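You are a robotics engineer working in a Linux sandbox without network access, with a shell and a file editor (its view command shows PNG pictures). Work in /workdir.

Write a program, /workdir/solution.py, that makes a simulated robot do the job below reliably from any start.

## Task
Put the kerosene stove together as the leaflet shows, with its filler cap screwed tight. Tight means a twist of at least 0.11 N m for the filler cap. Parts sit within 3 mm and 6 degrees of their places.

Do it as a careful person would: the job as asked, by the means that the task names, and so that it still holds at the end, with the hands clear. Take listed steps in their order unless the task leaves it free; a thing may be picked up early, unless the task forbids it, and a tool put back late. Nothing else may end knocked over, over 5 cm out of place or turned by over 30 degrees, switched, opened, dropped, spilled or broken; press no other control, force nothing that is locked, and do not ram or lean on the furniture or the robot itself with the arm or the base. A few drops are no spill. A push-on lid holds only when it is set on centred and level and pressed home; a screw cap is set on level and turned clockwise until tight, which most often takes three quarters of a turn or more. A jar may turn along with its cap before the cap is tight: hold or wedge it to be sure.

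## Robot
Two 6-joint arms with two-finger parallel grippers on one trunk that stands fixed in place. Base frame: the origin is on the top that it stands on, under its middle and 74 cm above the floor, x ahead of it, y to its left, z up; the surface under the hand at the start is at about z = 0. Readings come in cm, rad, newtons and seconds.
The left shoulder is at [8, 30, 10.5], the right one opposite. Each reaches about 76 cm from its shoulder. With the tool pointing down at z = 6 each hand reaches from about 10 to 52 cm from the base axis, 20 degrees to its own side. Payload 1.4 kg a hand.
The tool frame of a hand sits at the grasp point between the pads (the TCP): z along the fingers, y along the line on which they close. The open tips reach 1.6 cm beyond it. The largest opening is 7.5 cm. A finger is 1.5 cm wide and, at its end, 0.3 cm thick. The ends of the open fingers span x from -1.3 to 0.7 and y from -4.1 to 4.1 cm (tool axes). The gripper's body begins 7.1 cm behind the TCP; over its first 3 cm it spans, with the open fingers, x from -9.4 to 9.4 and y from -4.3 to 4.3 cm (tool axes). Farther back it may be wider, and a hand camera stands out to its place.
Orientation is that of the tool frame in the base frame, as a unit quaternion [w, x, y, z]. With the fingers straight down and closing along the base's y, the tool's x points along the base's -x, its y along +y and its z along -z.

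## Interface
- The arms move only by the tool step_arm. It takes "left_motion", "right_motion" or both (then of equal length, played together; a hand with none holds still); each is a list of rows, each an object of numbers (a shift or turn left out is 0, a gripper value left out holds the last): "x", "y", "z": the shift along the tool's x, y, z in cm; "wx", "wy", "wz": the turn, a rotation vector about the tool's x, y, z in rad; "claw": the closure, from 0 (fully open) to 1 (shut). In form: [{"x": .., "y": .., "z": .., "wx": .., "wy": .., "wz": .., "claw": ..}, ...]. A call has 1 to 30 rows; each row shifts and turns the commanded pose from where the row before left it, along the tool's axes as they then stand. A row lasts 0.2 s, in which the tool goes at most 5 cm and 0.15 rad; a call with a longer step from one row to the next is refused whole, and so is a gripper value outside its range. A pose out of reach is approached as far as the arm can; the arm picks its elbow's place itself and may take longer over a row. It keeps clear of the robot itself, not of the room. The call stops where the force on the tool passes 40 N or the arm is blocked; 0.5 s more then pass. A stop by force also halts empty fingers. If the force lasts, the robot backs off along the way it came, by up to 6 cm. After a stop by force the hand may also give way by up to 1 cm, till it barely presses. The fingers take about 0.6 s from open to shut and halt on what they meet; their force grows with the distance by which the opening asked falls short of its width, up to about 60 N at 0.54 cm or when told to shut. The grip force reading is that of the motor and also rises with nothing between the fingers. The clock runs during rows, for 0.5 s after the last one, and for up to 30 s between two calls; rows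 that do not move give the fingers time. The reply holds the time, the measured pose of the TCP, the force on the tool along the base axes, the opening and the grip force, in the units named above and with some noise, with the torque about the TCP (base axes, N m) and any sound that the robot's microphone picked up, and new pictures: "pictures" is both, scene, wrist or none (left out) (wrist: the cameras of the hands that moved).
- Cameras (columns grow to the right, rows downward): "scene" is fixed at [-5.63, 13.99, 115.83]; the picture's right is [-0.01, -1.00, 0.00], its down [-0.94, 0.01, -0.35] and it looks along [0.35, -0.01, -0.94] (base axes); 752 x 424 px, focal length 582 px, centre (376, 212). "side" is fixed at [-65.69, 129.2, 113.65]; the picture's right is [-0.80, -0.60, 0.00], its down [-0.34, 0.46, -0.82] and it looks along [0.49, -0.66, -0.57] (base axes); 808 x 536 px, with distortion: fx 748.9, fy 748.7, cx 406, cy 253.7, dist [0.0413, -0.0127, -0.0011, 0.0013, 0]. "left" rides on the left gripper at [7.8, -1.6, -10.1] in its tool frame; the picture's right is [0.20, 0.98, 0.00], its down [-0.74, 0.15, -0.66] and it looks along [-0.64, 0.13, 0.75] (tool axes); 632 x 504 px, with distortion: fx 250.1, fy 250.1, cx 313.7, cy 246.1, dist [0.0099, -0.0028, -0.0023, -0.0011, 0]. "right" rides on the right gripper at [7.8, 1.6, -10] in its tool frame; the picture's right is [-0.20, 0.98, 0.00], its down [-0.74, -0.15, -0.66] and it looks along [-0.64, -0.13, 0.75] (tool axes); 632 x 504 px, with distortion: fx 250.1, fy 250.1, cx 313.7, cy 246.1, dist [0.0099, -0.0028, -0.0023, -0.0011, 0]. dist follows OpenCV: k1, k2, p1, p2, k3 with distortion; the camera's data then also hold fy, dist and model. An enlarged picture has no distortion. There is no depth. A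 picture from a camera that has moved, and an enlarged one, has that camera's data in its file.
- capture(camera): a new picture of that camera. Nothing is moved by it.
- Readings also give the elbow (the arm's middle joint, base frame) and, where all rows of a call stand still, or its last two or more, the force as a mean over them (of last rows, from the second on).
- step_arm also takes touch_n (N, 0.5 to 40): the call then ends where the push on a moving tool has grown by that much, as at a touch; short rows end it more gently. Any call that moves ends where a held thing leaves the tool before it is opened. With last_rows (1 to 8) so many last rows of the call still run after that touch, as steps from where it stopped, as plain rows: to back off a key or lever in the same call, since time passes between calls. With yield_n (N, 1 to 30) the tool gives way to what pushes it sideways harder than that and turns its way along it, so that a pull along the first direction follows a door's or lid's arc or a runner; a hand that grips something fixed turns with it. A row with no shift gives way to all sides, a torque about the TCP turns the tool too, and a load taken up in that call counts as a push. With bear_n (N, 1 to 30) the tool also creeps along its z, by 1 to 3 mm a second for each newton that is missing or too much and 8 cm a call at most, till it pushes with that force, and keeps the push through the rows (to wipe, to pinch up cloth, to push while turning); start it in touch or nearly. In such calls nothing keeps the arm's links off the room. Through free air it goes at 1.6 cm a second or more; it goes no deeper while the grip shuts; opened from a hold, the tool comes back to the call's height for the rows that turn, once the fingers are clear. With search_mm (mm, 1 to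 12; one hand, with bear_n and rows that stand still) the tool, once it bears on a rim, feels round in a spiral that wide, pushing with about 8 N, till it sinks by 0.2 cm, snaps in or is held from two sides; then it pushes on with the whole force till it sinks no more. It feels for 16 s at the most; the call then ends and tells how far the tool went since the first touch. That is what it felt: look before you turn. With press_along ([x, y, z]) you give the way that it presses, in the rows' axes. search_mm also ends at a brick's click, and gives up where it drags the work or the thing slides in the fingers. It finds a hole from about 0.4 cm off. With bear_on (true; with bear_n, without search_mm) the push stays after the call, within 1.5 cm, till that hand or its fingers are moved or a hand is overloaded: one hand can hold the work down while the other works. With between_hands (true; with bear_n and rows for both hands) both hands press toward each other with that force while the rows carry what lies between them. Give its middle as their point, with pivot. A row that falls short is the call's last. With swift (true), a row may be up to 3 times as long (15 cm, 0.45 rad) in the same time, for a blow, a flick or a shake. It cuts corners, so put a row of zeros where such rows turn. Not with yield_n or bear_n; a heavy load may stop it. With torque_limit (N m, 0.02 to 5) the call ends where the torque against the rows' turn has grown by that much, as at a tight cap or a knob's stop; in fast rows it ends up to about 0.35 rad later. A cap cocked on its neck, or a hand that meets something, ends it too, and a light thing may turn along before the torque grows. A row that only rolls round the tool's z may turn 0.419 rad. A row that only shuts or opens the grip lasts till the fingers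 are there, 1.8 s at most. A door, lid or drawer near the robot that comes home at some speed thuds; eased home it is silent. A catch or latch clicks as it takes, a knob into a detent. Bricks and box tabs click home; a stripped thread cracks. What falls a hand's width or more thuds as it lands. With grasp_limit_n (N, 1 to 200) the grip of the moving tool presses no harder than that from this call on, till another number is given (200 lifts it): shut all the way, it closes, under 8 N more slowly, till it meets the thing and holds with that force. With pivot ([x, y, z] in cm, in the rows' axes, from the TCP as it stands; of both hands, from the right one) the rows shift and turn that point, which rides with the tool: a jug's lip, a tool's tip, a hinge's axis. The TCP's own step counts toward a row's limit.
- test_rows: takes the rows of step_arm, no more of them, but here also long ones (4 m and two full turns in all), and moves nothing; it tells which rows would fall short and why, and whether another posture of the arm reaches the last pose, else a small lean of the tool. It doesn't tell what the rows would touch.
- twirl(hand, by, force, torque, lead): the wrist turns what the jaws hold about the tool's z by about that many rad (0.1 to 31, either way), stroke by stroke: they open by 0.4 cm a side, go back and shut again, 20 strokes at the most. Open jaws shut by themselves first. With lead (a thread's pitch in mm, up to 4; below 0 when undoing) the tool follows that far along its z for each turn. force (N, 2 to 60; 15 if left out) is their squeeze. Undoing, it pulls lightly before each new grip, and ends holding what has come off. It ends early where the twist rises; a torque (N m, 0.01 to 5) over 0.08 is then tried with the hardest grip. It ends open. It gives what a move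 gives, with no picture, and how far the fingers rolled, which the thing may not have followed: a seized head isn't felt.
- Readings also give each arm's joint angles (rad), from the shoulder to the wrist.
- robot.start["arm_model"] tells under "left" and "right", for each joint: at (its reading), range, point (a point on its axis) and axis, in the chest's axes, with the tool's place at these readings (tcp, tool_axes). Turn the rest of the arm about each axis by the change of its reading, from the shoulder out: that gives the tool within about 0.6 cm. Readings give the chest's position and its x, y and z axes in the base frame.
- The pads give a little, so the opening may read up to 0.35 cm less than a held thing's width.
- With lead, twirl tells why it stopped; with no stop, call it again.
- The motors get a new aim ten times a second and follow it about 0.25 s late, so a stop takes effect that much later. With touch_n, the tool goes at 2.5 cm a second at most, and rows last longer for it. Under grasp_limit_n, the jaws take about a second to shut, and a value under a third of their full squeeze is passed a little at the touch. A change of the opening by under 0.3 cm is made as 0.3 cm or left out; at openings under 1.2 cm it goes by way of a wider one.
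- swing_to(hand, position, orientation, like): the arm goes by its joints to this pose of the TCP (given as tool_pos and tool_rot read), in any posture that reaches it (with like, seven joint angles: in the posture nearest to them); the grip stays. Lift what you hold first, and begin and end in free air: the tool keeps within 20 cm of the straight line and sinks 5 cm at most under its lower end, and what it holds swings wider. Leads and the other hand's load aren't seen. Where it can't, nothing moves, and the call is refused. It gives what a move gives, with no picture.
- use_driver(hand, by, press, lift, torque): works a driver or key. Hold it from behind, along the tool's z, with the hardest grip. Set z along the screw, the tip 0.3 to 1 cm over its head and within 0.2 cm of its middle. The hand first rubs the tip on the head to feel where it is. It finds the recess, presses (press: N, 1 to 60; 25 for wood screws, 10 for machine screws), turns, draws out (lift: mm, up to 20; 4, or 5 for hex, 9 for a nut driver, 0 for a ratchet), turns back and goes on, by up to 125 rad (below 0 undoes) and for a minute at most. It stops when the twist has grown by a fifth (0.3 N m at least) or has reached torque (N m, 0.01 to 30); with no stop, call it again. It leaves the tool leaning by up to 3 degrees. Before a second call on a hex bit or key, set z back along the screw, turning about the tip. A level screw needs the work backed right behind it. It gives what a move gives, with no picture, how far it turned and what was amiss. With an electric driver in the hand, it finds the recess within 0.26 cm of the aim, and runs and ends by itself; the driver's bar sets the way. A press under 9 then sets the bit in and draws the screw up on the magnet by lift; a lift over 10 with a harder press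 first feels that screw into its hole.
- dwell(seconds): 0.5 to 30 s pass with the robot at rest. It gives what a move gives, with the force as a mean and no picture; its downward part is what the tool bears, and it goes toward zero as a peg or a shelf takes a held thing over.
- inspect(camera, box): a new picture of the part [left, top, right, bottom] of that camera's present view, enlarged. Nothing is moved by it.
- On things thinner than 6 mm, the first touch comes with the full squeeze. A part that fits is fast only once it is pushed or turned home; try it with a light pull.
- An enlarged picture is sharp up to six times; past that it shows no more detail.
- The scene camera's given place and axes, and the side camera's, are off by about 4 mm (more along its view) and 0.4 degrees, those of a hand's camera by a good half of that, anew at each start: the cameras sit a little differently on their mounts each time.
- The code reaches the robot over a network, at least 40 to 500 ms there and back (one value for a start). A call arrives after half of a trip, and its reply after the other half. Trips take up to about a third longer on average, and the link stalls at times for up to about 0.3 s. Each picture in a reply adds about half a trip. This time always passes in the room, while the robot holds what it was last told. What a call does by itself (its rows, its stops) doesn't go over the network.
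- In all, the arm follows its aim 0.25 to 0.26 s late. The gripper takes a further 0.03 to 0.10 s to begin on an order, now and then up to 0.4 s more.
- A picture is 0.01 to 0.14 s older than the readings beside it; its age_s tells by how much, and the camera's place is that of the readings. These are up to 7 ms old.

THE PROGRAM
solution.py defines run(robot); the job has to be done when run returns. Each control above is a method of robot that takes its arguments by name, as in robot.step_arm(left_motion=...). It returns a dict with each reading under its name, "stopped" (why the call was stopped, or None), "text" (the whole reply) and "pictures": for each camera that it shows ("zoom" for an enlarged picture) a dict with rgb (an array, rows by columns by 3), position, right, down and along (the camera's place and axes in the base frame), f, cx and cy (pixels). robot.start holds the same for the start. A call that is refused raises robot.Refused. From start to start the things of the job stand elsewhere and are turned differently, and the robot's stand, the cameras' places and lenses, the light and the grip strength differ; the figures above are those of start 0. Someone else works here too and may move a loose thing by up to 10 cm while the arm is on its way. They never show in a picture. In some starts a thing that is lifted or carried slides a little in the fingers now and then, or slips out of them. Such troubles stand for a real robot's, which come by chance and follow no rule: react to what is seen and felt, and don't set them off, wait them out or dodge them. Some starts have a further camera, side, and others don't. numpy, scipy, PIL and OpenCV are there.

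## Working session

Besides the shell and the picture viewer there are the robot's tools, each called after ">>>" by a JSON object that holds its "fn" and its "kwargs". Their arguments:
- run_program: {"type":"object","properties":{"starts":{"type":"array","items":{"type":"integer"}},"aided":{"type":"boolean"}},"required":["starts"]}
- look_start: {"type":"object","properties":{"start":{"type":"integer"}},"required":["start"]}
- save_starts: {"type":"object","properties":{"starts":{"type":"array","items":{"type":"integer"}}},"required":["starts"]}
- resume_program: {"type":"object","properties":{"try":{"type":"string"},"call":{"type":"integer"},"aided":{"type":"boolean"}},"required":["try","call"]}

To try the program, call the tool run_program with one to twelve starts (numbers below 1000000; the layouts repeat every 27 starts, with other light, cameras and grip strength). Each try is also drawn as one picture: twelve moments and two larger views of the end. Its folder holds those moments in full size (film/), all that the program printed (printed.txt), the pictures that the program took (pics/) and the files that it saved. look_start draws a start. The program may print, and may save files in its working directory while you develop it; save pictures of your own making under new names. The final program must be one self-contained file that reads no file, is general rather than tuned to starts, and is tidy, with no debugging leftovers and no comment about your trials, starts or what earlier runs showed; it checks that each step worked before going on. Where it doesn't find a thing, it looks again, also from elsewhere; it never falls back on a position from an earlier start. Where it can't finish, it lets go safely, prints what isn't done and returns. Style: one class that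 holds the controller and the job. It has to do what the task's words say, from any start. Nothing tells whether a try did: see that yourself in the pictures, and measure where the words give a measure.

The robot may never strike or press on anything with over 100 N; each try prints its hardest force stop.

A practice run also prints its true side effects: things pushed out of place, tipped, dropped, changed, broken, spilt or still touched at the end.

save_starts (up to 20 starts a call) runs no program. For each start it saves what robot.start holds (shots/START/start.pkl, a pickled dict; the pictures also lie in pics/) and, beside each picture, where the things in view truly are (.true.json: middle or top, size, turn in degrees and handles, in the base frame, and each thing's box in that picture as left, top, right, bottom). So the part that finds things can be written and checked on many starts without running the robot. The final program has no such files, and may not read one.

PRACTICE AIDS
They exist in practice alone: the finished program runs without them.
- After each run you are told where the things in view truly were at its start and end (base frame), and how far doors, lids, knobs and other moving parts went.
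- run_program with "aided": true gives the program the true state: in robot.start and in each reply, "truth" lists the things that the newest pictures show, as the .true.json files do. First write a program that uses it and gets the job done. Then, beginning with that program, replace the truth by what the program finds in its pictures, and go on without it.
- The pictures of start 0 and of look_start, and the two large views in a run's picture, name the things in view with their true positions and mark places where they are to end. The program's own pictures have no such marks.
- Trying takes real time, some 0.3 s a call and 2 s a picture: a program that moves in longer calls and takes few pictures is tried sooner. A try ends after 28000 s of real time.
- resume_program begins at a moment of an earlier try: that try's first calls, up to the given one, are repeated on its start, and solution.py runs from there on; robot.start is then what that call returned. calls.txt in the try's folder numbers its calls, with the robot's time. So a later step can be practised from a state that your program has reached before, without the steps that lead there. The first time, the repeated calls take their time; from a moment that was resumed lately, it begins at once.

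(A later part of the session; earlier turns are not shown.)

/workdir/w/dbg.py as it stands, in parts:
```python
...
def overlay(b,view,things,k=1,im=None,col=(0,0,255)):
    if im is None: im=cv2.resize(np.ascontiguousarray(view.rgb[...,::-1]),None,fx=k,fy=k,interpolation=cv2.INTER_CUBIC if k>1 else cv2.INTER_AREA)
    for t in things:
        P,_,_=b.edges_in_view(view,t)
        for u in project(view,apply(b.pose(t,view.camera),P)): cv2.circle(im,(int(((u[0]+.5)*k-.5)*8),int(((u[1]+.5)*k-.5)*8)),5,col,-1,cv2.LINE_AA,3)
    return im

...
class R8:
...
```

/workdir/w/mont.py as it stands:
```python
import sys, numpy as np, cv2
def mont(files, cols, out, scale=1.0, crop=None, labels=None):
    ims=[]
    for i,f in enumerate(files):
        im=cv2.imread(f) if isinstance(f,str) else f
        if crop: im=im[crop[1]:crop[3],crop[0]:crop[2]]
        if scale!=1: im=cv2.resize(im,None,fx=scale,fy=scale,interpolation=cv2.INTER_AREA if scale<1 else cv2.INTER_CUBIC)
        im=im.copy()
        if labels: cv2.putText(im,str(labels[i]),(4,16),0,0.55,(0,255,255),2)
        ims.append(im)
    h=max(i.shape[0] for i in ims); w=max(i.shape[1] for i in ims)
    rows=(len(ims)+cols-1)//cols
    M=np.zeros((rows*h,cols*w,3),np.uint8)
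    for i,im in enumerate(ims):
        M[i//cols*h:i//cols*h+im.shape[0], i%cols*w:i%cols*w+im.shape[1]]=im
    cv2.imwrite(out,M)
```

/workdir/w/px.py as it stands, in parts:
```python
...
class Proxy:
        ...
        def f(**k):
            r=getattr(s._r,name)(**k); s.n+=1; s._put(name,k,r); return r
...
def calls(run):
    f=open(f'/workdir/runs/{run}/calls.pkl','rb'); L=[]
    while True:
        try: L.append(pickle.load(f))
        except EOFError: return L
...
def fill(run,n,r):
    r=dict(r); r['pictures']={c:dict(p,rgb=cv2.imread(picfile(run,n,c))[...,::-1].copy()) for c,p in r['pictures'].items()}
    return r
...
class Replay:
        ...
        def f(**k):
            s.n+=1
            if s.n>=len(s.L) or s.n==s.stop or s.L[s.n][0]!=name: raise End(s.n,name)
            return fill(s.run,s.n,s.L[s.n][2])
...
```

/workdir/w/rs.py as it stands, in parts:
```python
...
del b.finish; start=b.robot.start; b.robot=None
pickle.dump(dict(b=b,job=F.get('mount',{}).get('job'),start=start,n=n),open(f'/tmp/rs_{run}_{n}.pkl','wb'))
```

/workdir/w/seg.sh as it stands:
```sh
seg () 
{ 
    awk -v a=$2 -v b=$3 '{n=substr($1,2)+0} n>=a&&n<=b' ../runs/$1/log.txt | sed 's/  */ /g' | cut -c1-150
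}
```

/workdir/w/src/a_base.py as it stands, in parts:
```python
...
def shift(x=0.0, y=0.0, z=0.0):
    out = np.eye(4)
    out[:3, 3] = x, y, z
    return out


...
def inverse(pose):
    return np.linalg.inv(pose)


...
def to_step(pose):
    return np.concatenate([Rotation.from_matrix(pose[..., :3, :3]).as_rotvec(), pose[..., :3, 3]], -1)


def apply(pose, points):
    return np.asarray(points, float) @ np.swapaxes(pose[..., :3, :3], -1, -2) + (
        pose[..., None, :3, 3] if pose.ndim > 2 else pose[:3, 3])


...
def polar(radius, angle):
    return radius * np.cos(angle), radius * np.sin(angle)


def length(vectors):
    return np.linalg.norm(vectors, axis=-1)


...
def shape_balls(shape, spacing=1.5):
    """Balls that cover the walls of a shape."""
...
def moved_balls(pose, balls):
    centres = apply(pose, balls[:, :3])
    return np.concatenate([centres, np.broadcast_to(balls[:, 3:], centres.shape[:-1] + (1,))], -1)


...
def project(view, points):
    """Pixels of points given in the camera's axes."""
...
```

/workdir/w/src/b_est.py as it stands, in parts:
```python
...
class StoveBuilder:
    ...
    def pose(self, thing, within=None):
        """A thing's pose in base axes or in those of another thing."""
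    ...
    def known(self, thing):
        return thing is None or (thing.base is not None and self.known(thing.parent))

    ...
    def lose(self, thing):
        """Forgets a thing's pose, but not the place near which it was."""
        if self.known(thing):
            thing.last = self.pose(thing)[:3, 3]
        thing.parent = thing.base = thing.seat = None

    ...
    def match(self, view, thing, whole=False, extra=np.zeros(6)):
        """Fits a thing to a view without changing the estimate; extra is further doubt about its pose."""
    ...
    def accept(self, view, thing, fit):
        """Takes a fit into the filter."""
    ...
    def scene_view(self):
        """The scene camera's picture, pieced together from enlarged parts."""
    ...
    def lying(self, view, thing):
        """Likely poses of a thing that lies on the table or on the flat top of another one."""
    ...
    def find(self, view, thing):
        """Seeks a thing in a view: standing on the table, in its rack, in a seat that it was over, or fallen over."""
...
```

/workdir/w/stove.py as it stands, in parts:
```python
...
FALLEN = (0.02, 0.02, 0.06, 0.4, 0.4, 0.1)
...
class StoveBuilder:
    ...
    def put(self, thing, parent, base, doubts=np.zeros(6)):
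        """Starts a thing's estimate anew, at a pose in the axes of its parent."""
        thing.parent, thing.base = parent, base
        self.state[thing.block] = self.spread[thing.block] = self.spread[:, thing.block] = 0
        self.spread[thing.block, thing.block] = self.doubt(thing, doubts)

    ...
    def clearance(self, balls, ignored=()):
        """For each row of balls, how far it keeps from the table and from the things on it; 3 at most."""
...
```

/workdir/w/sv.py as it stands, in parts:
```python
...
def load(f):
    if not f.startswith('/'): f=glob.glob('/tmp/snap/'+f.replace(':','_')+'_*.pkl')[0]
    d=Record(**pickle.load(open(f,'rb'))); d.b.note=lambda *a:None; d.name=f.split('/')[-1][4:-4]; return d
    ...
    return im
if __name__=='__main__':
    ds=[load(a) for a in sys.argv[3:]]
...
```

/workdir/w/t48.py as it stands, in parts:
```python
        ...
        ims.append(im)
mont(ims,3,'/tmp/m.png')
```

```bash
cd /workdir/w && sed -n 330,470p src/a_base.py; cat > t55.py <<'E'
from dbg import *
d=pickle.load(open('/tmp/rs_017_start47_405.pkl','rb')); b=d['b']
t=[x for x in b.legs if x.seat is None][0]
for seat in b.steps[6][1]:
  P=b.pose(seat.parent)@seat.pose
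  ignored, balls = b.legs + [arm.body for arm in b.arms], shape_balls(t.shape, 2.0)
  aside = np.array([np.eye(4)] + [shift(*polar(far, k * np.pi / 2)) for far in (1.7, 3.4) for k in range(4)])
  for h in np.arange(1.5,13,1.5): print(h,b.clearance(moved_balls(aside @ shift(z=h) @ P, balls), ignored))
print(balls)
E
python3 t55.py
```

```text
        + [(*at, r, z) for at in SOCKETS for r, z in ((1.13, SOCKET_TOP), (0.72, 9.05))],
        rods=[(*at, 1.13, 6.07, SOCKET_TOP) for at in SOCKETS + [FILLER]],
        solids=[(0, 0, 0, 12, 0, 6.07), (0, 0, 0, 8.04, 6, 8.6), (0, 0, 7.0, 7.1, 8.5, 9.41),
                (0, 0, 5.17, 5.27, 8.5, 9.38), (0, 0, 0, 2.18, 8.5, 9.64), (*FILLER, 0, 1.0, 6, NECK_TOP),
                (*FILLER, 0, 1.38, 9.1, 9.33)] + [(*at, 0, 1.13, 6, 9.02) for at in SOCKETS]),
    "plate": make_shape(
        rings=[(0, 0, 12.5, 2.1), (0, 0, 12.2, 2.1), (0, 0, 12.5, 0), (0, 0, 6.55, 0.5), (0, 0, 6.55, 0)]
        + [(*at, 0.5, 0.5) for at in SOCKETS],
        lines=[line for slot in SLOTS for half in ((2.26, 0.68), (2.56, 0.97)) for line in frame_lines(*half, 1.26, slot)],
        solids=[(0, 0, 12.2, 12.5, 0, 2.1), (0, 0, 6.55, 12.5, 0, 0.5)],
        boxes=[block(2.56, 0.97, 0.4, 1.26, slot) for slot in SLOTS], spacing=0.35),
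    "drum": sleeve_shape(7.52, 7.8, 7.8),
    "wide sleeve": sleeve_shape(5.63, 5.92, 9.8),
    "narrow sleeve": sleeve_shape(2.53, 2.82, 11.4),
    "spreader": make_shape(rings=[(0, 0, 3.58, 1.3), (0, 0, 0.79, 1.47), (0, 0, 0.7, 2.97)],
                           rods=[(0, 0, 0.79, 1.47, 2.8)],
                           solids=[(0, 0, 0, 3.58, 1.0, 1.3), (0, 0, 0, 0.79, 0, 2.9), (0, 0, 0, 2.3, 0, 1.0)]),
    "cap": make_shape(rings=[(0, 0, 1.52, 1.46), (0, 0, 1.57, 0)], rods=[(0, 0, 1.57, 0, 1.3)],
                      solids=[(0, 0, 0, 1.57, 0, 1.4)], spacing=0.2),
    "wick tube": make_shape(rings=[(0, 0, 0.55, 0.07), (0, 0, 0.59, 5.33), (0, 0, 0.43, 6.22)],
                            rods=[(0, 0, 0.6, 0.15, 5.3), (0, 0, 0.5, 5.4, 6.05)],
                            solids=[(0, 0, 0, 0.6, 0.15, 5.33), (0, 0, 0, 0.5, 0, 6.2)], spacing=0.15),
    "leg": make_shape(rings=[(0, 0, 0.66, 0.1), (0, 0, 0.7, 13.45), (0, 0, 0.4, 13.45)],
                      rods=[(0, 0, 0.7, 0.15, 13.45), (0, 0, 0.4, 13.45, 14.3)],
                      solids=[(0, 0, 0, 0.7, 0.15, 13.45), (0, 0, 0, 0.38, 0, 14.7)], spacing=0.2),
    "support": make_shape(lines=block_lines(2.15, 0.56, 0.15, 3.45) + frame_lines(1.97, 0.36, 3.75),
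                          boxes=[block(2.15, 0.56, 0.15, 3.45), block(1.97, 0.36, 0, 3.75)], spacing=0.2),
    "wick rack": rack_shape(7.4, 4.0, 2.4),
    "leg rack": rack_shape(6.2, 2.7, 3.4),
    "leaflet": make_shape(lines=frame_lines(14.8, 20.7, 0, LEAFLET_BOARD),
                          boxes=[block(14.8, 20.7, -0.4, 0, LEAFLET_BOARD)], spacing=0.8),
    "wall": make_shape(boxes=[block(5, 150, 0, 150, shift(23))]),
    "trunk": make_shape(
        solids=[(0, 0, 0, 5.2, 0, 4.5), (0, 0, 0, 4.0, 4, 11.5), (-16, 0, 0, 2, 53, 70)]
        + [(x, y, 0, 4.2, 0, 14) for x, y, _ in SHOULDER.values()],
        boxes=[block(1.7, 1.7, 0, 47, shift(z=10) @ turn(1, -0.35)), block(5, 7, 60, 72, shift(-11))]
        + [block(3.8, 10.2, 0, 0.8, shift(x, y)) for x, y, _ in SHOULDER.values()]),
}
# The room around the robot's body that its own guard does not let the arms enter.
GUARDED = make_shape(
    solids=[(0, 0, 0, 5.3, -9, 5), (0, 0, 0, 3.3, 0, 9.4)] + [(x, y, 0, 3.6, 0, 15.6) for x, y, _ in SHOULDER.values()],
    boxes=[block(1.5, 1.3, 0, 50, shift(z=10) @ turn(1, -0.35))]
    + [block(3.5, 10.9, -9, 5.8, shift(x, y)) for x, y, _ in SHOULDER.values()])
WEIGHTS = {"plate": 2.8, "drum": 1.8, "wide sleeve": 1.3, "narrow sleeve": 0.7, "spreader": 0.6, "leg": 0.5,
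           "support": 1.1, "wick tube": 0.15, "cap": 0.3}


def arm_shape(stand, joints):
    """An arm as it hides things and as the other arm has to avoid it."""
    _, upper, fore, pitch, _, _, tool = links(stand, joints)
    return make_shape(boxes=[block(4, 4, -3, UPPER_ARM + 3, upper), block(5, 3.5, -3, FOREARM + 3, fore),
                             block(7, 4, -3, WRIST + 3, pitch @ shift(-3)), block(9.8, 4.5, -17, 1.6, tool)])


def outline(shape, eye):
    """Points and directions of a shape's edges for an eye given in the shape's axes."""
    points, tangents = [shape.points], [shape.tangents]
    for x, y, radius, z0, z1 in shape.rods:
        toward = eye[:2] - (x, y)
        for side in (-1, 1) if length(toward) > radius else ():
            dx, dy = polar(radius, np.arctan2(toward[1], toward[0]) + side * np.arccos(radius / length(toward)))
            on_line, along = sample_line((x + dx, y + dy, z0), (x + dx, y + dy, z1), 2 * shape.spacing)
            points.append(on_line)
            tangents.append(along)
    return np.vstack(points), np.vstack(tangents)


def hidden_by(shape, points, eye, skin=0.03):
    """Which points the shape's matter hides from the eye (all in the shape's axes)."""
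    rays = eye - points
    hidden = np.zeros(len(points), bool)
    if len(shape.solids):
        x, y, inner, outer, z0, z1 = shape.solids.T
        rise = np.where(abs(rays[:, 2:]) < 1e-6, 1e-6, rays[:, 2:])
        ends = (z0 + skin - points[:, 2:]) / rise, (z1 - skin - points[:, 2:]) / rise
        near, far = np.maximum(np.minimum(*ends), 0), np.minimum(np.maximum(*ends), 1)
        dx, dy = points[:, :1] - x, points[:, 1:2] - y
        a = rays[:, :1] ** 2 + rays[:, 1:2] ** 2 + 1e-9
        b = dx * rays[:, :1] + dy * rays[:, 1:2]
        least, first, last = (a * u * u + 2 * b * u + dx * dx + dy * dy for u in (np.clip(-b / a, near, far), near, far))
        hidden |= ((near < far) & (least < (outer - skin) ** 2) & (np.maximum(first, last) > (inner + skin) ** 2)).any(1)
    for pose, half in shape.boxes:
        start, ray = apply(inverse(pose), points), rays @ pose[:3, :3]
        ray = np.where(abs(ray) < 1e-6, 1e-6, ray)
        ends = (skin - half - start) / ray, (half - skin - start) / ray
        hidden |= np.maximum(np.minimum(*ends).max(1), 0) < np.minimum(np.maximum(*ends).min(1), 1)
    return hidden


def distance_to(shape, points):
    """Signed distance from points in the shape's axes to its matter."""
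    def outside(beyond):
        return length(np.maximum(beyond, 0)) + np.minimum(beyond.max(-1), 0)

    least = np.full(len(points), np.inf)
    for x, y, inner, outer, z0, z1 in shape.solids:
        radius = np.hypot(points[:, 0] - x, points[:, 1] - y)
        across = np.maximum(radius - outer, inner - radius) if inner else radius - outer
        least = np.minimum(least, outside(np.c_[across, np.maximum(z0 - points[:, 2], points[:, 2] - z1)]))
    for pose, half in shape.boxes:
        least = np.minimum(least, outside(abs(apply(inverse(pose), points)) - half))
    return least


def hand_balls(opening):
    """Balls (x, y, z, r) in tool axes that cover the gripper."""
    balls = [(x, y, -7.9, 2.2) for x in (-7.8, -4.4, -1.0) for y in (-2.7, 0, 2.7)]
    balls += [(-4.4, 0, z, 3.1) for z in (-11.5, -15, -18.5)] + [(x, 0, -12, 1.4) for x in (0, 2, 4, 6)]
    balls += [(8.5, y, -10.9, 2.0) for y in (-1.7, 1.7)]
    for z, back, thick in FINGER_SECTIONS:
        r = thick / 2
        for x in np.linspace(back + r, 0.8 - r, int((0.8 - back - thick) / max(0.45, 1.4 * r)) + 2):
            balls += [(x, side * (opening / 2 + r), z, r) for side in (-1, 1)]
    return np.array(balls)


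def shape_balls(shape, spacing=1.5):
    """Balls that cover the walls of a shape."""
    def levels(low, high):
        return np.linspace(low, high, int((high - low) / spacing) + 2)

    points = [apply(pose, list(product(*(levels(-h, h) for h in half)))) for pose, half in shape.boxes]
    for x, y, inner, outer, z0, z1 in shape.solids:
        for radius, z in product(levels(inner, outer) if outer - inner > 2 else [outer], levels(z0, z1)):
            angles = np.linspace(0, 2 * np.pi, int(2 * np.pi * radius / spacing) + 2)[1:]
            points.append(np.c_[(*polar(radius, angles), 0 * angles)] + (x, y, z))
    points = np.vstack(points)
    return np.c_[points, np.full(len(points), 0.2)]


def moved_balls(pose, balls):
    centres = apply(pose, balls[:, :3])
    return np.concatenate([centres, np.broadcast_to(balls[:, 3:], centres.shape[:-1] + (1,))], -1)


def arm_balls(stand, joints, in_hand):
    """Balls in base axes that cover an arm and what is in its hand, for each of these postures."""
    _, upper, fore, pitch, _, _, tool = links(stand, joints)
    return np.concatenate([moved_balls(tool, in_hand), moved_balls(pitch, WRIST_BALLS),
                           moved_balls(fore, FOREARM_BALLS), moved_balls(upper, UPPER_ARM_BALLS)], -2)

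1.5 [-0.954 -0.014 -0.172 -0.326 -0.609  1.308  1.493  1.292 -1.23 ]
3.0 [-0.15  -0.009  0.002 -0.004 -0.314  1.684  1.505  1.389 -0.175]
4.5 [ 1.35   1.364  1.463  1.359 -0.314  1.874  2.2    2.086 -0.178]
6.0 [ 1.384  1.48   2.909  1.593 -0.314  1.872  3.     2.088 -0.177]
7.5 [ 1.384  1.48   3.     1.594 -0.314  1.871  3.     2.089 -0.176]
9.0 [ 1.384  1.479  3.     1.595 -0.314  1.871  3.     2.091 -0.175]
10.5 [ 1.417  1.511  3.     1.623  0.125  1.896  3.     2.114 -0.175]
12.0 [ 2.217  2.284  3.     2.356  1.52   2.566  3.     2.724 -0.178]
1.5 [-0.954 -0.311 -0.172 -0.326 -0.188 -1.222 -0.131  1.374  1.3  ]
3.0 [-0.15  -0.03   0.002 -0.004  0.    -0.23   0.191  1.389  1.492]
4.5 [ 1.35  -0.025  0.648  1.359  1.465 -0.166  0.197  2.115  2.19 ]
6.0 [ 1.396 -0.019  0.654  2.853  2.366 -0.168  0.203  3.     3.   ]
7.5 [ 1.402 -0.014  0.66   2.899  2.371 -0.171  0.209  3.     3.   ]
9.0 [ 1.407 -0.009  0.666  2.905  2.376 -0.173  0.215  3.     3.   ]
10.5 [ 1.442  0.171  0.725  2.925  2.4   -0.028  0.323  3.     3.   ]
12.0 [2.227 1.526 1.811 3.    2.956 0.624 1.618 3.    3.   ]
1.5 [-0.954 -0.014 -0.172 -0.36  -0.188  1.427  0.009 -1.238  1.3  ]
3.0 [-0.15  -0.009  0.002 -0.233  0.     1.684  0.141 -0.319  1.492]
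4.5 [ 1.209  1.364  0.521 -0.236  1.465  2.241  0.137 -0.314  2.19 ]
6.0 [ 1.206  2.727  0.518 -0.24   2.135  3.     0.132 -0.31   3.   ]
7.5 [ 1.203  2.724  0.515 -0.243  2.133  3.     0.129 -0.306  3.   ]
9.0 [ 1.201  2.721  0.512 -0.245  2.131  3.     0.127 -0.302  3.   ]
10.5 [1.236 2.736 0.583 0.129 2.15  3.    0.225 0.023 3.   ]
12.0 [2.103 3.    1.701 1.501 2.759 3.    1.528 0.343 3.   ]
[[-0.35   0.606  0.15   0.2  ]
 [-0.35  -0.606  0.15   0.2  ]
 [ 0.7   -0.     0.15   0.2  ]
 [-0.35   0.606  2.05   0.2  ]
 [-0.35  -0.606  2.05   0.2  ]
 [ 0.7   -0.     2.05   0.2  ]
 [-0.35   0.606  3.95   0.2  ]
 [-0.35  -0.606  3.95   0.2  ]
 [ 0.7   -0.     3.95   0.2  ]
 [-0.35   0.606  5.85   0.2  ]
 [-0.35  -0.606  5.85   0.2  ]
 [ 0.7   -0.     5.85   0.2  ]
 [-0.35   0.606  7.75   0.2  ]
 [-0.35  -0.606  7.75   0.2  ]
 [ 0.7   -0.     7.75   0.2  ]
 [-0.35   0.606  9.65   0.2  ]
 [-0.35  -0.606  9.65   0.2  ]
 [ 0.7   -0.     9.65   0.2  ]
 [-0.35   0.606 11.55   0.2  ]
 [-0.35  -0.606 11.55   0.2  ]
 [ 0.7   -0.    11.55   0.2  ]
 [-0.35   0.606 13.45   0.2  ]
 [-0.35  -0.606 13.45   0.2  ]
 [ 0.7   -0.    13.45   0.2  ]
 [-0.38   0.     0.     0.2  ]
 [ 0.38  -0.     0.     0.2  ]
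 [-0.38   0.     1.837  0.2  ]
 [ 0.38  -0.     1.837  0.2  ]
 [-0.38   0.     3.675  0.2  ]
 [ 0.38  -0.     3.675  0.2  ]
 [-0.38   0.     5.512  0.2  ]
 [ 0.38  -0.     5.512  0.2  ]
 [-0.38   0.     7.35   0.2  ]
 [ 0.38  -0.     7.35   0.2  ]
 [-0.38   0.     9.188  0.2  ]
 [ 0.38  -0.     9.188  0.2  ]
 [-0.38   0.    11.025  0.2  ]
 [ 0.38  -0.    11.025  0.2  ]
 [-0.38   0.    12.862  0.2  ]
 [ 0.38  -0.    12.862  0.2  ]
 [-0.38   0.    14.7    0.2  ]
 [ 0.38  -0.    14.7    0.2  ]]
```

```bash
cd /workdir/w && cat px.py; . ./seg.sh; seg 017_start13 355 420 | cut -c1-170 | head -120
```

```text
"""Logging proxy and replay robot."""
import pickle,time,os,glob,numpy as np,cv2,json
def strip(r):
    r=dict(r); r.pop('text',None) if not r.get('stopped') and 'keep' not in r else None
    r['pictures']={c:{k:v for k,v in p.items() if k!='rgb'} for c,p in (r.get('pictures') or {}).items()}
    return r
class Proxy:
    def __init__(s,robot):
        s._r=robot; s.start=robot.start; s.Refused=robot.Refused; s.n=0; s.f=open('calls.pkl','wb'); s._put('start',{},robot.start)
    def _put(s,name,k,r):
        q=strip(r)
        q['text']=r.get('text')
        odd=[l for l in (r.get('text') or '').split('\n') if not l.startswith(('t:','left_','right_','chest','left joints allow','right joints allow','stops so far')) and l.strip()]
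        if odd and name not in('start','capture','inspect'): print(f'[{s.n}] TEXT',name,' | '.join(odd)[:400])
        pickle.dump((name,k,q),s.f); s.f.flush()
    def __getattr__(s,name):
        def f(**k):
            r=getattr(s._r,name)(**k); s.n+=1; s._put(name,k,r); return r
        return f
def calls(run):
    f=open(f'/workdir/runs/{run}/calls.pkl','rb'); L=[]
    while True:
        try: L.append(pickle.load(f))
        except EOFError: return L
_N={}
def picfile(run,n,c):
    if run not in _N:
        nums=sorted({int(os.path.basename(f).split('_')[0]) for f in glob.glob(f'/workdir/runs/{run}/pics/*.png')})
        _N[run]=dict(zip([i for i,x in enumerate(calls(run)) if x[2]['pictures']],nums))
    return f'/workdir/runs/{run}/pics/{_N[run][n]:03d}_{c}.png'
def fill(run,n,r):
    r=dict(r); r['pictures']={c:dict(p,rgb=cv2.imread(picfile(run,n,c))[...,::-1].copy()) for c,p in r['pictures'].items()}
    return r
class End(BaseException): pass
class Replay:
    class Refused(Exception): pass
    def __init__(s,run,stop=None):
        s.run=run; s.L=calls(run); s.n=0; s.start=fill(run,0,s.L[0][2]); s.stop=stop
    def __getattr__(s,name):
        def f(**k):
            s.n+=1
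            if s.n>=len(s.L) or s.n==s.stop or s.L[s.n][0]!=name: raise End(s.n,name)
            return fill(s.run,s.n,s.L[s.n][2])
        return f
[367] check tank 0.71 0.42 10.16
[367] check plate 0.89 1.0 2.1
[367] check wick rack 0.64 1.0 1.97
[367] check leg rack 0.77 0.96 0.18
[367] check support 0.79 1.0 0.86
[367] check support 0.74 1.0 0.05
[367] check support 0.79 1.0 0.43
[367] choose leg 0.8
[367] find leg [-0.1 -0.08 2.06 16.07 18.2 0.8 ]
[367] ===== leg left 3.58 tilt 0.65 w 1.4 t 586.6 
[370] see tank True share 0.58 shown 0.20 sur 1 rank 0 [-0.02 0.01 -0.01 -0.28 -1.21 -0.07]
[370] see leg rack True share 0.76 shown 0.35 sur 4 rank 0 [-0.02 0.03 0.02 0.06 0.78 -0.74]
[370] see leg True share 0.87 shown 0.59 sur 0 rank 0 [-0.02 0.01 0. 0.02 0.07 0. ]
[371] miss [-0.03 0.01 0.03 0.98 -1.47 0.08]
[372] miss [-0. 0.01 -0.05 0.46 -1.29 1.03]
[373] miss [-0.03 -0.06 -0.01 0.44 -0.03 2.7 ]
[374] miss [ 0.09 0.1 -0.06 -1.2 1.29 0.2 ]
[375] miss [ 0.09 0.1 -0.05 -0.07 0.18 -0.53]
[376] width 1.3 57.5 astray [0.06 0.13 0.01 0.48 0.02 0.3 ]
[377] lifted 4.5 5.71 1.3
[379] see drum True share 0.70 shown 0.29 sur 3 rank 0 [ 0.01 -0.03 0.01 1.22 -1.6 -0.76]
[379] see wide sleeve True share 0.83 shown 0.48 sur 4 rank 0 [-0.01 0.02 0.01 0.64 0.2 0.19]
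[379] see narrow sleeve True share 0.85 shown 0.09 sur 3 rank 0 [ 0.01 0.01 0.01 0.13 -0.52 -0.06]
[379] see spreader True share 0.74 shown 1.00 sur 1 rank 0 [ 0.02 -0.01 -0. -0.16 0.25 -0.27]
[379] see leg True share 0.79 shown 0.59 sur 0 rank 0 [ 0.01 -0.03 0.01 0.29 -0.03 0.28]
[381] see tank True share 0.65 shown 0.09 sur 1 rank 0 [-0.01 -0.01 0.03 0.38 0.2 0.94]
[381] see drum True share 0.80 shown 0.33 sur 13 rank 0 [ 0.03 -0.02 -0.01 -1.07 -0.15 0.7 ]
[381] see wide sleeve True share 0.85 shown 0.31 sur 2 rank 0 [ 0.01 0.02 0. 0.08 -0.14 -0.25]
[381] see spreader True share 0.82 shown 0.50 sur 2 rank 0 [-0. 0.01 0.01 0.08 0.49 -0.24]
[381] see leg True share 0.84 shown 0.54 sur 0 rank 0 [ 0.01 -0.02 0.01 0.09 -0.01 -0.07]
[381] miss [-0.02 -0.02 0.04 2.78 -0.42 -1.49]
[382] miss [-0.03 -0.03 0.03 2.07 0.22 2.32]
[383] miss [-0.06 -0.03 0.01 -0.64 1.02 3.08]
[384] miss [-0.11 -0.03 0.07 0.13 -0.64 2.26]
[385] dip [-0.28 -0.23 0.01 -1.28 -1. 2.37] F [-1.4, 2.4, -0.9]
[386] down [-0.11 -0.08 -0.06 -1.02 0.03 -2.61] F [4.1, -2.5, 1.4]
[387] down [-0.1 -0.07 -0.14 -1.18 -0.7 -0.21] F [3.4, -2.5, 1.3]
[388] down [-0.04 -0. -0.16 -0.95 -0.65 0.04] F [4.8, -3.9, 3.4]
[391] see drum True share 0.82 shown 0.47 sur 2 rank 0 [ 0.01 -0.02 -0.02 -0.81 -0.31 -0.71]
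[391] see wide sleeve True share 0.81 shown 0.60 sur 2 rank 0 [-0.02 0.01 0. 0.3 -0.1 0.05]
[391] see spreader True share 0.81 shown 1.00 sur 0 rank 0 [ 0.01 -0. -0. -0.05 -0.03 0.01]
[391] see leg True share 0.72 shown 0.79 sur 2 rank 0 [ 0.01 -0.04 -0.01 0.06 -0.77 0.11]
[391] see leg True share 0.73 shown 0.80 sur 0 rank 0 [-0.01 -0.01 -0. 0.03 -0.13 -0.03]
[391] seated [ 0.01 -0.05 -0. 0.09 -0.63 0.03] felt -0.04 True
[391] ===== leg left 3.31 tilt 0.65 w 1.4 t 623.9 
[393] see plate True share 0.70 shown 1.00 sur 1 rank 0 [-0. -0.01 0.01 1.22 0.69 -0.76]
[393] see leg rack True share 0.53 shown 0.55 sur 2 rank 0 [ 0.01 -0.03 -0. 0.21 -0.21 0.31]
[393] see leg True share 0.89 shown 0.80 sur 0 rank 0 [ 0.01 -0.03 0. -0.1 -0.11 -0.02]
[394] miss [ 0.03 0.05 -0.03 0.29 0.06 -1.07]
[395] width 1.27 57.3 astray [0.02 0.06 0.02 0.48 0.21 0.98]
[396] lifted 4.5 5.58 1.3
[398] see tank True share 0.76 shown 0.10 sur 1 rank 0 [-0.01 -0.02 0.01 1.05 -0.35 0.63]
[398] see drum True share 0.64 shown 0.58 sur 10 rank 0 [ 0.04 0.01 0.01 0.67 -0.77 -0.7 ]
[398] see wide sleeve True share 0.83 shown 0.59 sur 1 rank 0 [ 0.01 0. 0. -0.05 -0.17 -0.07]
[398] see spreader True share 0.79 shown 1.00 sur 0 rank 0 [-0. 0.01 0. -0.02 0.06 -0.04]
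[398] see leg True share 0.71 shown 0.62 sur 2 rank 0 [ 0.02 0.02 0.03 0.09 -0.04 0.39]
[400] see tank True share 0.70 shown 0.09 sur 3 rank 0 [-0.01 -0. -0.03 -0.42 -1.1 0.62]
[400] see drum True share 0.66 shown 0.35 sur 4 rank 0 [ 0. -0.01 0.01 0.59 -0.1 -0.05]
[400] see wide sleeve True share 0.77 shown 0.33 sur 1 rank 0 [ 0. -0.01 -0. 0.1 -0.02 -0.17]
[400] see spreader True share 0.95 shown 0.24 sur 0 rank 0 [ 0.01 0.01 -0. 0.07 -0.03 -0.09]
[400] see leg True share 0.82 shown 0.55 sur 1 rank 0 [0.02 0.01 0.01 0.12 0.08 0.16]
[400] miss [-0.07 -0.09 -0.02 3.03 -3.62 3.46]
[401] miss [-0.06 0.01 0. -0.23 -2.42 1.8 ]
[402] miss [-0.01 -0.01 -0.06 -1.57 1.62 1.95]
[403] miss [ 0. -0.01 -0.11 -0.33 0.55 -0.62]
[404] dip [-0.35 -0.14 0.09 -1.46 0.72 3.36] F [-2.2, 3.6, -2.3]
[405] down [-0.21 -0.08 0.09 -0.8 0.76 -1.76] F [2.3, -2.6, 1.1]
[406] down [-0.2 -0.06 0.08 -1.21 0.67 -3.83] F [3.0, -3.0, 1.3]
[407] down [-0.22 -0.09 0.07 -1.22 0.78 0.95] F [2.5, -4.8, 2.0]
[410] see drum True share 0.78 shown 0.53 sur 2 rank 0 [-0.01 -0.02 0. 0.68 -0.63 -0.22]
[410] see wide sleeve True share 0.82 shown 0.60 sur 0 rank 0 [-0.01 0.01 0. -0.03 0.09 0.08]
[410] see spreader True share 0.68 shown 1.00 sur 0 rank 0 [ 0. -0. 0. -0.05 0. 0.08]
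[410] see leg True share 0.84 shown 0.79 sur 1 rank 0 [ 0.05 -0.03 0. -0.4 0.52 0.12]
[410] see leg True share 0.84 shown 0.79 sur 0 rank 0 [ 0.01 -0. 0. -0.04 0.12 -0.02]
[410] seated [ 0.05 -0.03 -0. -0.31 0.46 0.02] felt -0.95 True
[410] ===== leg right 3.86 tilt 0.65 w 1.4 t 647.9 
[415] see plate True share 0.70 shown 0.80 sur 5 rank 0 [ 0.01 0.06 -0.06 -3.34 -2.18 -1.53]
[415] see leg rack False share 0.23 shown 0.48 sur 2 rank 1 [-0. 0. -0.05 2.29 -2.02 0.18]
[415] see leg False share 0.10 shown 0.79 sur 10 rank 0 [ 0.05 -0.01 -0.01 0.23 -0.04 6.14]
[415] TROUBLE the leg rack is not where it was
```

```bash
cd /workdir/w && cat > t56.py <<'E'
"""t56.py RUN N : at pickle N (last tile of a scene view not yet processed...) rebuild the scene view and run survey with the present code"""
from dbg import *
run,n=sys.argv[1],int(sys.argv[2])
d=pickle.load(open(f'/tmp/rs_{run}_{n}.pkl','rb')); b=d['b']
L=calls(run); i=max(k for k in range(n+1) if L[k][0]=='capture' and L[k][1]['camera']=='scene')
R=R8([(L[k][0],L[k][1],fill(run,k,L[k][2])) for k in [0]+list(range(i,i+10))]); b.robot=R
v=b.scene_view(); b.scene_view=lambda: v
lost=[t for t in b.loose if t.kind==sys.argv[3] and t.seat is None]
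print([(to_step(b.pose(t)) if b.known(t) else None, t.last) for t in lost])
t=[t for t in lost if t.last.any()][0]; b.lose(t)
ch=b.choose
def choose(view,thing,places,least):
    for parent,pose,doubts in places:
        b.put(thing,parent,pose,doubts); f=b.match(view,thing,whole=True); print('   cand',parent and parent.kind,(b.pose(thing)@shift(z=thing.shape.height/2))[:3,3],'%.2f %.2f'%(f.share,f.shown))
    return ch(view,thing,places,least)
b.choose=choose
t0=time.time(); b.find(v,t); print(time.time()-t0, b.known(t) and b.pose(t))
im=overlay(b,v,[t] if b.known(t) else [])
c=project(v,apply(inverse(b.pose(b.scene)),t.last*(1,1,0))).astype(int); x0,y0=np.maximum(c-(500,350),0)
cv2.imwrite('/tmp/m.png',im[y0:y0+700,x0:x0+1000])
E
python3 t56.py 017_start13 367 leg
```

```text
[(array([ 0.   ,  0.003,  2.062, 19.782, 11.153,  0.84 ]), array([0., 0., 0.])), (array([ 0.   ,  0.003,  2.062, 17.894, 14.68 ,  0.835]), array([0., 0., 0.])), (array([-0.101, -0.085,  2.06 , 16.072, 18.197,  0.799]), array([38.922, 18.712, 26.035]))]
   cand leg rack [16.015 18.222  8.18 ] 0.80 0.87
   cand None [30.9 11.4  0.7] 0.53 1.00
   cand None [30.9 11.4  0.7] 0.33 1.00
   cand None [68.4 10.8  0.7] 0.47 1.00
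   cand None [68.4 10.8  0.7] 0.47 0.92
   cand None [-5.1 -4.8  0.7] 0.00 0.00
   cand None [-5.1 -4.8  0.7] 0.00 0.00
   cand None [72.9 10.5  0.7] 0.69 0.41
   cand None [72.9 10.5  0.7] 0.50 0.49
   cand None [ 24.9 -38.4   0.7] 0.58 0.64
   cand None [ 24.9 -38.4   0.7] 0.71 0.59
   cand None [78.3  9.3  0.7] 0.71 0.18
   cand None [78.3  9.3  0.7] 0.33 0.20
   cand None [59.7 30.9  0.7] 0.18 0.64
   cand None [59.7 30.9  0.7] 0.18 0.64
   cand None [21.6 15.9  0.7] 0.37 1.00
   cand None [21.6 15.9  0.7] 0.33 1.00
   cand None [ 37.5   -11.1     6.776] 0.42 0.35
   cand None [ 37.5   -11.1     6.776] 0.31 0.31
   cand None [44.4    0.9    6.776] 0.30 0.30
   cand None [44.4    0.9    6.776] 0.27 0.25
   cand None [36.    26.1    1.181] 0.25 0.96
   cand None [36.    26.1    1.181] 0.21 0.94
   cand None [35.7   28.5    1.181] 0.25 0.95
   cand None [35.7   28.5    1.181] 0.24 0.94
   cand None [ 24.6   -36.3     3.098] 0.40 1.00
   cand None [ 24.6   -36.3     3.098] 0.42 1.00
   cand None [ 16.5   -36.9     3.098] 0.38 1.00
   cand None [ 16.5   -36.9     3.098] 0.40 1.00
   cand None [20.7   16.5    4.115] 0.35 1.00
   cand None [20.7   16.5    4.115] 0.33 1.00
   cand None [14.4   13.8    4.115] 0.33 1.00
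   cand None [14.4   13.8    4.115] 0.54 1.00
[]   choose leg 0.8
2.960930585861206 [[-0.47  -0.876 -0.108 16.072]
 [ 0.882 -0.471 -0.017 18.198]
 [-0.036 -0.103  0.994  0.799]
 [ 0.     0.     0.     1.   ]]
```

View /tmp/m.png

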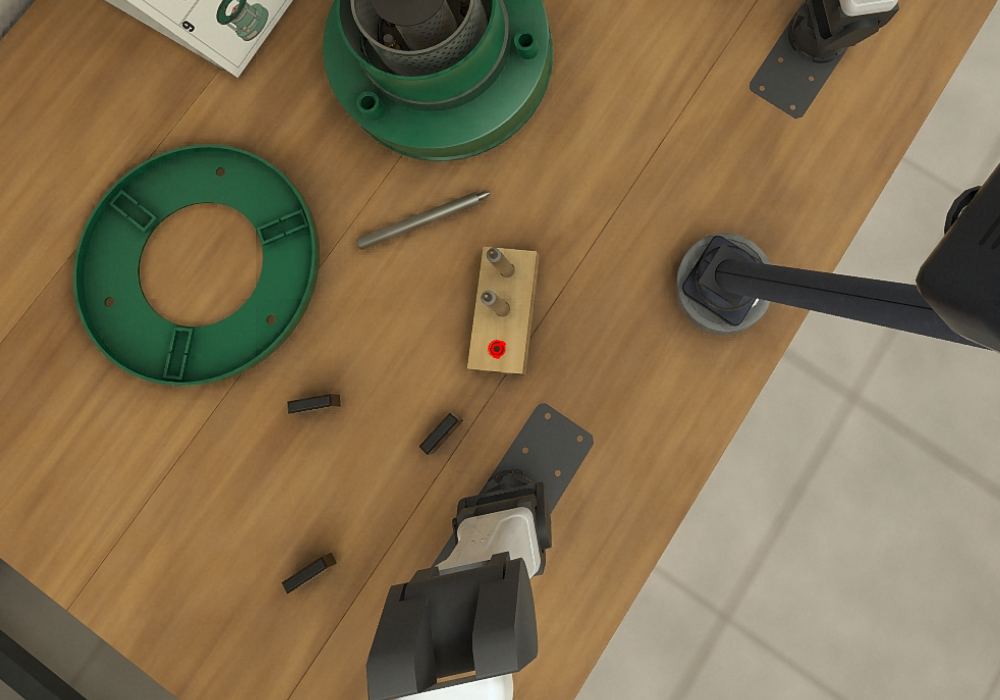

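```bash
cd /workdir/w && sed -n 470,712p src/a_base.py | grep -v '^$' | sed -n 18,215p
```

```text
    pose = shift(*picture["position"])
    pose[:3, :3] = u @ v
    return pose
def make_view(picture, camera):
    return Record(rgb=picture["rgb"], camera=camera, dist=picture.get("dist"), blocked=None,
                  focal=np.array([picture["f"], picture.get("fy", picture["f"])], float),
                  centre=np.array([picture["cx"], picture["cy"]], float) - 0.5)
def project(view, points):
    """Pixels of points given in the camera's axes."""
    flat = points[..., :2] / np.maximum(points[..., 2:], 1e-3)
    if view.dist is not None:
        k1, k2, p1, p2 = view.dist[:4]
        x, y = flat[..., 0], flat[..., 1]
        square = np.minimum(x * x + y * y, 4)
        gain = 1 + k1 * square + k2 * square ** 2
        flat = np.stack([x * gain + 2 * p1 * x * y + p2 * (square + 2 * x * x),
                         y * gain + p1 * (square + 2 * y * y) + 2 * p2 * x * y], -1)
    return view.centre + view.focal * flat
def pick_pixels(image, pixels):
    """Image values at an array of rows of pixels."""
    return cv2.remap(image, pixels.astype(np.float32), None, cv2.INTER_LINEAR)
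def channel_mean(image):
    return (image[..., 0] + image[..., 1] + image[..., 2]) / 3
def gradients(rgb):
    """Colour gradients along columns and rows, relative to the brightness nearby."""
    image = cv2.GaussianBlur(rgb.astype(np.float32), (0, 0), 0.9)
    level = cv2.blur(channel_mean(image), (31, 31))[..., None] + 25
    return cv2.Sobel(image, -1, 1, 0, scale=1 / 8) / level, cv2.Sobel(image, -1, 0, 1, scale=1 / 8) / level
def edge_field(gx, gy, faint=0.03):
    """Direction of the edges as a doubled angle, of length one at a clear edge."""
    xx, xy, yy = channel_mean(gx * gx), channel_mean(gx * gy), channel_mean(gy * gy)
    return np.dstack([xx - yy, 2 * xy]) / (xx + yy + faint ** 2)[..., None]
def doubled(normals):
    return np.c_[normals[:, 0] ** 2 - normals[:, 1] ** 2, 2 * normals[:, 0] * normals[:, 1]]
def edge_geometry(view, pose, points, tangents):
    """Pixels and normals of edge points, and how the pixels move with a small step of the pose."""
    pixels = project(view, apply(pose, points))
    moves = np.stack([project(view, apply(pose, points + 1e-3 * axis)) - pixels for axis in np.eye(3)], -1) * 1e3
    along = np.einsum("nij,nj->ni", moves, tangents)
    normals = np.c_[-along[:, 1], along[:, 0]] / (length(along)[:, None] + 1e-9)
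    return pixels, normals, np.concatenate([np.cross(points[:, None], moves), moves], -1)
def nearest_edges(grads, pixels, normals, reach):
    """Offset along each normal to the best edge within reach, and that edge's weight."""
    offsets = np.arange(-np.ceil(2 * reach) - 1, np.ceil(2 * reach) + 2) / 2
    line = pixels[:, None] + offsets[:, None] * normals[:, None]
    aside = np.c_[normals[:, 1], -normals[:, 0]][:, None]
    gx, gy = (sum(pick_pixels(grad, line + k * aside) for k in (-1.2, 0, 1.2)) / 3 for grad in grads)
    across = np.sqrt(channel_mean((gx * normals[:, None, :1] + gy * normals[:, None, 1:]) ** 2))
    whole = np.sqrt(channel_mean(gx * gx + gy * gy))
    middle = across[:, 1:-1]
    peak = (middle >= across[:, :-2]) & (middle > across[:, 2:]) & (middle > 0.012) & (middle > 0.85 * whole[:, 1:-1])
    merit = peak * np.sqrt(middle) * np.exp(-(offsets[1:-1] / reach) ** 2)
    best, rows = merit.argmax(1) + 1, np.arange(len(pixels))
    before, at, after = (across[rows, best + k] for k in (-1, 0, 1))
    found = merit.max(1) > 0
    offset = offsets[best] + 0.25 * (before - after) / np.minimum(before - 2 * at + after, -1e-9)
    return np.where(found, offset, 0), found * np.minimum(at / 0.04, 1)
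def search_step(field, pixels, normals, moves, spread):
    """The step of a pose, drawn from its covariance, that lays its outline best on the edges."""
    every = slice(None, None, len(pixels) // 250 + 1)
    pixels, wanted, moves = pixels[every], doubled(normals[every]).astype(np.float32), moves[every]
    root = np.linalg.cholesky(spread)
    scale = np.sqrt(((moves @ root) ** 2).sum((1, 2)).mean())
    slopes = np.concatenate([moves @ root, pixels[..., None]], -1).transpose(1, 0, 2).astype(np.float32)
    random = np.random.default_rng(0)
    draws = random.normal(size=(int(np.clip(30 * scale ** 2, 300, 5000)), 6)) * 1.4
    for blur in [b for b in (5.0, 3.0) if scale > 2 * b] + [2.0, 1.3, 0.8, 0.8]:
        spots = slopes @ np.c_[draws, np.ones(len(draws))].T.astype(np.float32)
        found = cv2.remap(cv2.GaussianBlur(field, (0, 0), blur), spots[0], spots[1], cv2.INTER_LINEAR)
        merit = (wanted[:, 0] @ found[..., 0] + wanted[:, 1] @ found[..., 1]) / len(wanted)
        best = draws[np.argsort(0.002 * (draws ** 2).sum(1) - merit)[:16]]
        draws = np.vstack([best, np.repeat(best, 40, 0) + random.normal(size=(640, 6)) * min(0.6, blur / scale)])
    return root @ best[0]
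def match_outline(view, pose, spread, points, tangents):
    """Fits edge points to a view, starting from a pose in camera axes with the given covariance.
    Returns the step to the best pose, the information gained and the share of points on an edge.
    """
    pixels, normals, moves = edge_geometry(view, pose, points, tangents)
    doubt = np.sqrt(np.einsum("nij,jk,nik->n", moves, spread, moves).mean())
    margin = 3.5 * doubt + 25
    low = np.maximum(pixels.min(0) - margin, 0).astype(int)
    high = (pixels.max(0) + margin).astype(int)
    grads = gradients(view.rgb[low[1]:high[1], low[0]:high[0]])
    step = search_step(edge_field(*grads), pixels - low, normals, moves, spread) if doubt > 1 else np.zeros(6)
    prior = np.linalg.inv(spread)
    for reach in (3.5, 2.5, 2.0, 1.5, 1.5):
        pixels, normals, moves = edge_geometry(view, pose @ to_pose(step), points, tangents)
        offset, strength = nearest_edges(grads, pixels - low, normals, reach)
        slopes = np.einsum("ni,nij->nj", normals, moves)
        change = np.zeros(6)
        for _ in range(4):
            weight = strength / (1 + ((offset - slopes @ change) / (0.35 * reach)) ** 2)
            information = slopes.T @ (slopes * weight[:, None])
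            change = np.linalg.solve(information + prior, slopes.T @ (weight * offset) - prior @ step)
        step = step + change
    share = np.mean(np.sqrt(strength) * (abs(offset - slopes @ change) < 0.9))
    return Record(step=step, information=information, share=share, surprise=step @ prior @ step, count=len(points))
def finger_mask(view, tool, opening):
    """The pixels that the gripper covers; the tool's pose is given in camera axes."""
    bodies = [[(x, y, z) for x in (-9.7, 1.3) for y in (-10, 10) for z in (-5.7, -7.5)]]
    for side, levels in product((-1, 1), (((1.7, -0.8, 0.35), (-1.2, -3.2, 0.8)), ((-1.2, -3.2, 0.8), (-6, -7.5, 2.9)))):
        bodies.append([(x, side * (opening / 2 + y), z) for z, back, thick in levels for x in (back, 0.85)
                       for y in (0, thick)])
    mask = np.zeros(view.rgb.shape[:2], np.uint8)
    for body in (apply(tool, body) for body in bodies):
        if (body[:, 2] > 0.1 * length(body)).all():
            cv2.fillConvexPoly(mask, cv2.convexHull(project(view, body).round().astype(np.int32)), 1)
    return cv2.dilate(mask, np.ones((5, 5), np.uint8)) > 0
def in_picture(view, pixels, border=4):
    size = np.array(view.rgb.shape[1::-1])
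    inside = ((pixels > border) & (pixels < size - 1 - border)).all(-1)
    if view.blocked is not None:
        spot = np.clip(pixels.round(), 0, size - 1).astype(int)
        inside &= ~view.blocked[spot[..., 1], spot[..., 0]]
    return inside
MAP_STEP = 0.3
MAP_X, MAP_Y = np.arange(-18, 90, MAP_STEP), np.arange(-96, 96, MAP_STEP)
def from_above(view, pose, height):
    """A view's picture as a map of the level at this height, at twice the maps' resolution."""
    x, y = np.meshgrid(*(np.linspace(axis[0] - MAP_STEP / 4, axis[-1] + MAP_STEP / 4, len(axis) // 4)
                         for axis in (MAP_X, MAP_Y)))
    size = 2 * len(MAP_X), 2 * len(MAP_Y)
    points = apply(inverse(pose), np.dstack([x, y, np.full_like(x, height)]))
    pixels = np.where(points[..., 2:] > 0.5 * length(points[..., :2])[..., None], project(view, points), -1e5)
    grid = np.dstack(np.meshgrid(*(np.linspace(0, coarse - 1, fine) for coarse, fine in zip(x.shape[::-1], size))))
    pixels = pick_pixels(pixels.astype(np.float32), grid)
    seen = np.ones(view.rgb.shape[:2], np.uint8) if view.blocked is None else np.uint8(~view.blocked)
    return pick_pixels(view.rgb, pixels), cv2.erode(pick_pixels(seen, pixels), np.ones((7, 7), np.uint8))
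def edge_map(view, pose, height):
    """Edge field and colours of a view as seen from above."""
    rgb, seen = from_above(view, pose, height)
    return [cv2.resize(image, (len(MAP_X), len(MAP_Y)), interpolation=cv2.INTER_AREA)
            for image in (edge_field(*gradients(rgb)) * seen[..., None], rgb)]
def level_merit(field, points, tangents, yaw):
    """How well a level outline, turned by yaw, lies on the edges at each place of an edge map."""
    spots = np.round(apply(turn(2, yaw), points)[:, :2] / MAP_STEP).astype(int)
    half, (rows, columns) = abs(spots).max(), field.shape[:2]
    planes = cv2.split(cv2.copyMakeBorder(field, half, half, half, half, cv2.BORDER_CONSTANT))
    merit = np.zeros((rows, columns), np.float32)
    for (x, y), weights in zip(spots + half, doubled(apply(turn(2, yaw + np.pi / 2), tangents)) / len(points)):
        for plane, weight in zip(planes, weights):
            cv2.scaleAdd(plane[y:y + rows, x:x + columns], weight, merit, merit)
    return merit
def turning_merit(layers, turns):
    """Maps of the best merit of level outlines (field, points, tangents) over these turns, and of that turn."""
    best, yaws = np.zeros((2, len(MAP_Y), len(MAP_X)), np.float32)
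    for yaw in turns:
        merit = sum(level_merit(*layer, yaw) for layer in layers) / len(layers)
        yaws[merit > best] = yaw
        best = np.maximum(best, merit)
    return best, yaws
def best_turn(view, camera, pose, points, tangents):
    """Turns the pose of a round thing until its holes and sockets lie on edges."""
    seen = inverse(camera) @ pose
    pixels = project(view, apply(seen, points))
    low, high = np.maximum(pixels.min(0) - 20, 0).astype(int), np.maximum(pixels.max(0) + 20, 20).astype(int)
    low = np.minimum(low, np.array(view.rgb.shape[1::-1]) - 20)
    field = cv2.GaussianBlur(edge_field(*gradients(view.rgb[low[1]:high[1], low[0]:high[0]])), (0, 0), 1)
    def merit(yaw):
        pixels, normals, _ = edge_geometry(view, seen @ turn(2, yaw), points[::2], tangents[::2])
        return (pick_pixels(field, (pixels - low)[None])[0] * doubled(normals)).sum()
    return pose @ turn(2, max(np.radians(np.arange(-180, 180, 1.5)), key=merit))
def peaks(merit, yaws, count, apart=1.5):
    """Poses on the table at the highest peaks of a merit map."""
    size = int(2 * apart / MAP_STEP) | 1
    rows, columns = np.nonzero((merit >= cv2.dilate(merit, np.ones((size, size), np.uint8))) & (merit > 0.03))
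    order = np.argsort(-merit[rows, columns])[:count]
    return [planar(MAP_X[j], MAP_Y[i], yaws[i, j]) for i, j in zip(rows[order], columns[order])]
def paint(mask, points, value):
    """Fills the hull of points of the table in a map."""
    spots = np.round((points[:, :2] - (MAP_X[0], MAP_Y[0])) / MAP_STEP).astype(np.int32)
    cv2.fillConvexPoly(mask, cv2.convexHull(spots), value)
```

```bash
cd /workdir/w && cat > t57.py <<'E'
from dbg import *
def load(run,n):
    d=pickle.load(open(f'/tmp/rs_{run}_{n}.pkl','rb')); b=d['b']
    L=calls(run); caps=[k for k in range(n+1) if L[k][0]=='capture' and L[k][1]['camera']=='scene']
    def sv(i):
        b.robot=R8([(L[k][0],L[k][1],fill(run,k,L[k][2])) for k in [0]+list(range(i,i+10))]); return b.scene_view()
    return b,sv(caps[0]),sv(caps[-1])
if __name__=='__main__':
  ims=[]
  for run,n,at in (('017_start13',367,(30.9,11.4)),('017_start27',367,(32.8,-3.4))):
    b,v0,v=load(run,n)
    t=[t for t in b.legs if t.last.any()][0]; b.lose(t)
    ps=[p for p in b.lying(v,t) if length((p@shift(z=7.35))[:2,3]-at)<3]
    print(len(ps))
    c=project(v,apply(inverse(b.pose(b.scene)),(*at,0))).astype(int); x0,y0=np.maximum(c-(120,120),0)
    for p in ps[:2]:
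        b.put(t,None,p,FALLEN); f=b.match(v,t,True); print(f.share,f.step); s,sp=b.state.copy(),b.spread.copy(); b.accept(v,t,f)
        ims.append(overlay(b,v,[t],3)[3*y0:3*y0+720,3*x0:3*x0+720]); b.state,b.spread=s,sp
    if not ps: ims.append(overlay(b,v,[],3)[3*y0:3*y0+720,3*x0:3*x0+720])
  cv2.imwrite('/tmp/m.png',np.hstack(ims[:3]))
E
python3 t57.py
```

```text
2
0.5330772141033988 [ 0.003  0.042  0.     0.483 -0.011 -0.199]
0.33248383196026854 [ 0.001 -0.038  0.    -0.367 -0.006 -0.019]
2
0.4430425896445116 [-0.006  0.012  0.    -0.013  0.003  0.084]
0.4371089467168979 [ 0.011  0.013 -0.    -0.14  -0.019  0.97 ]
```

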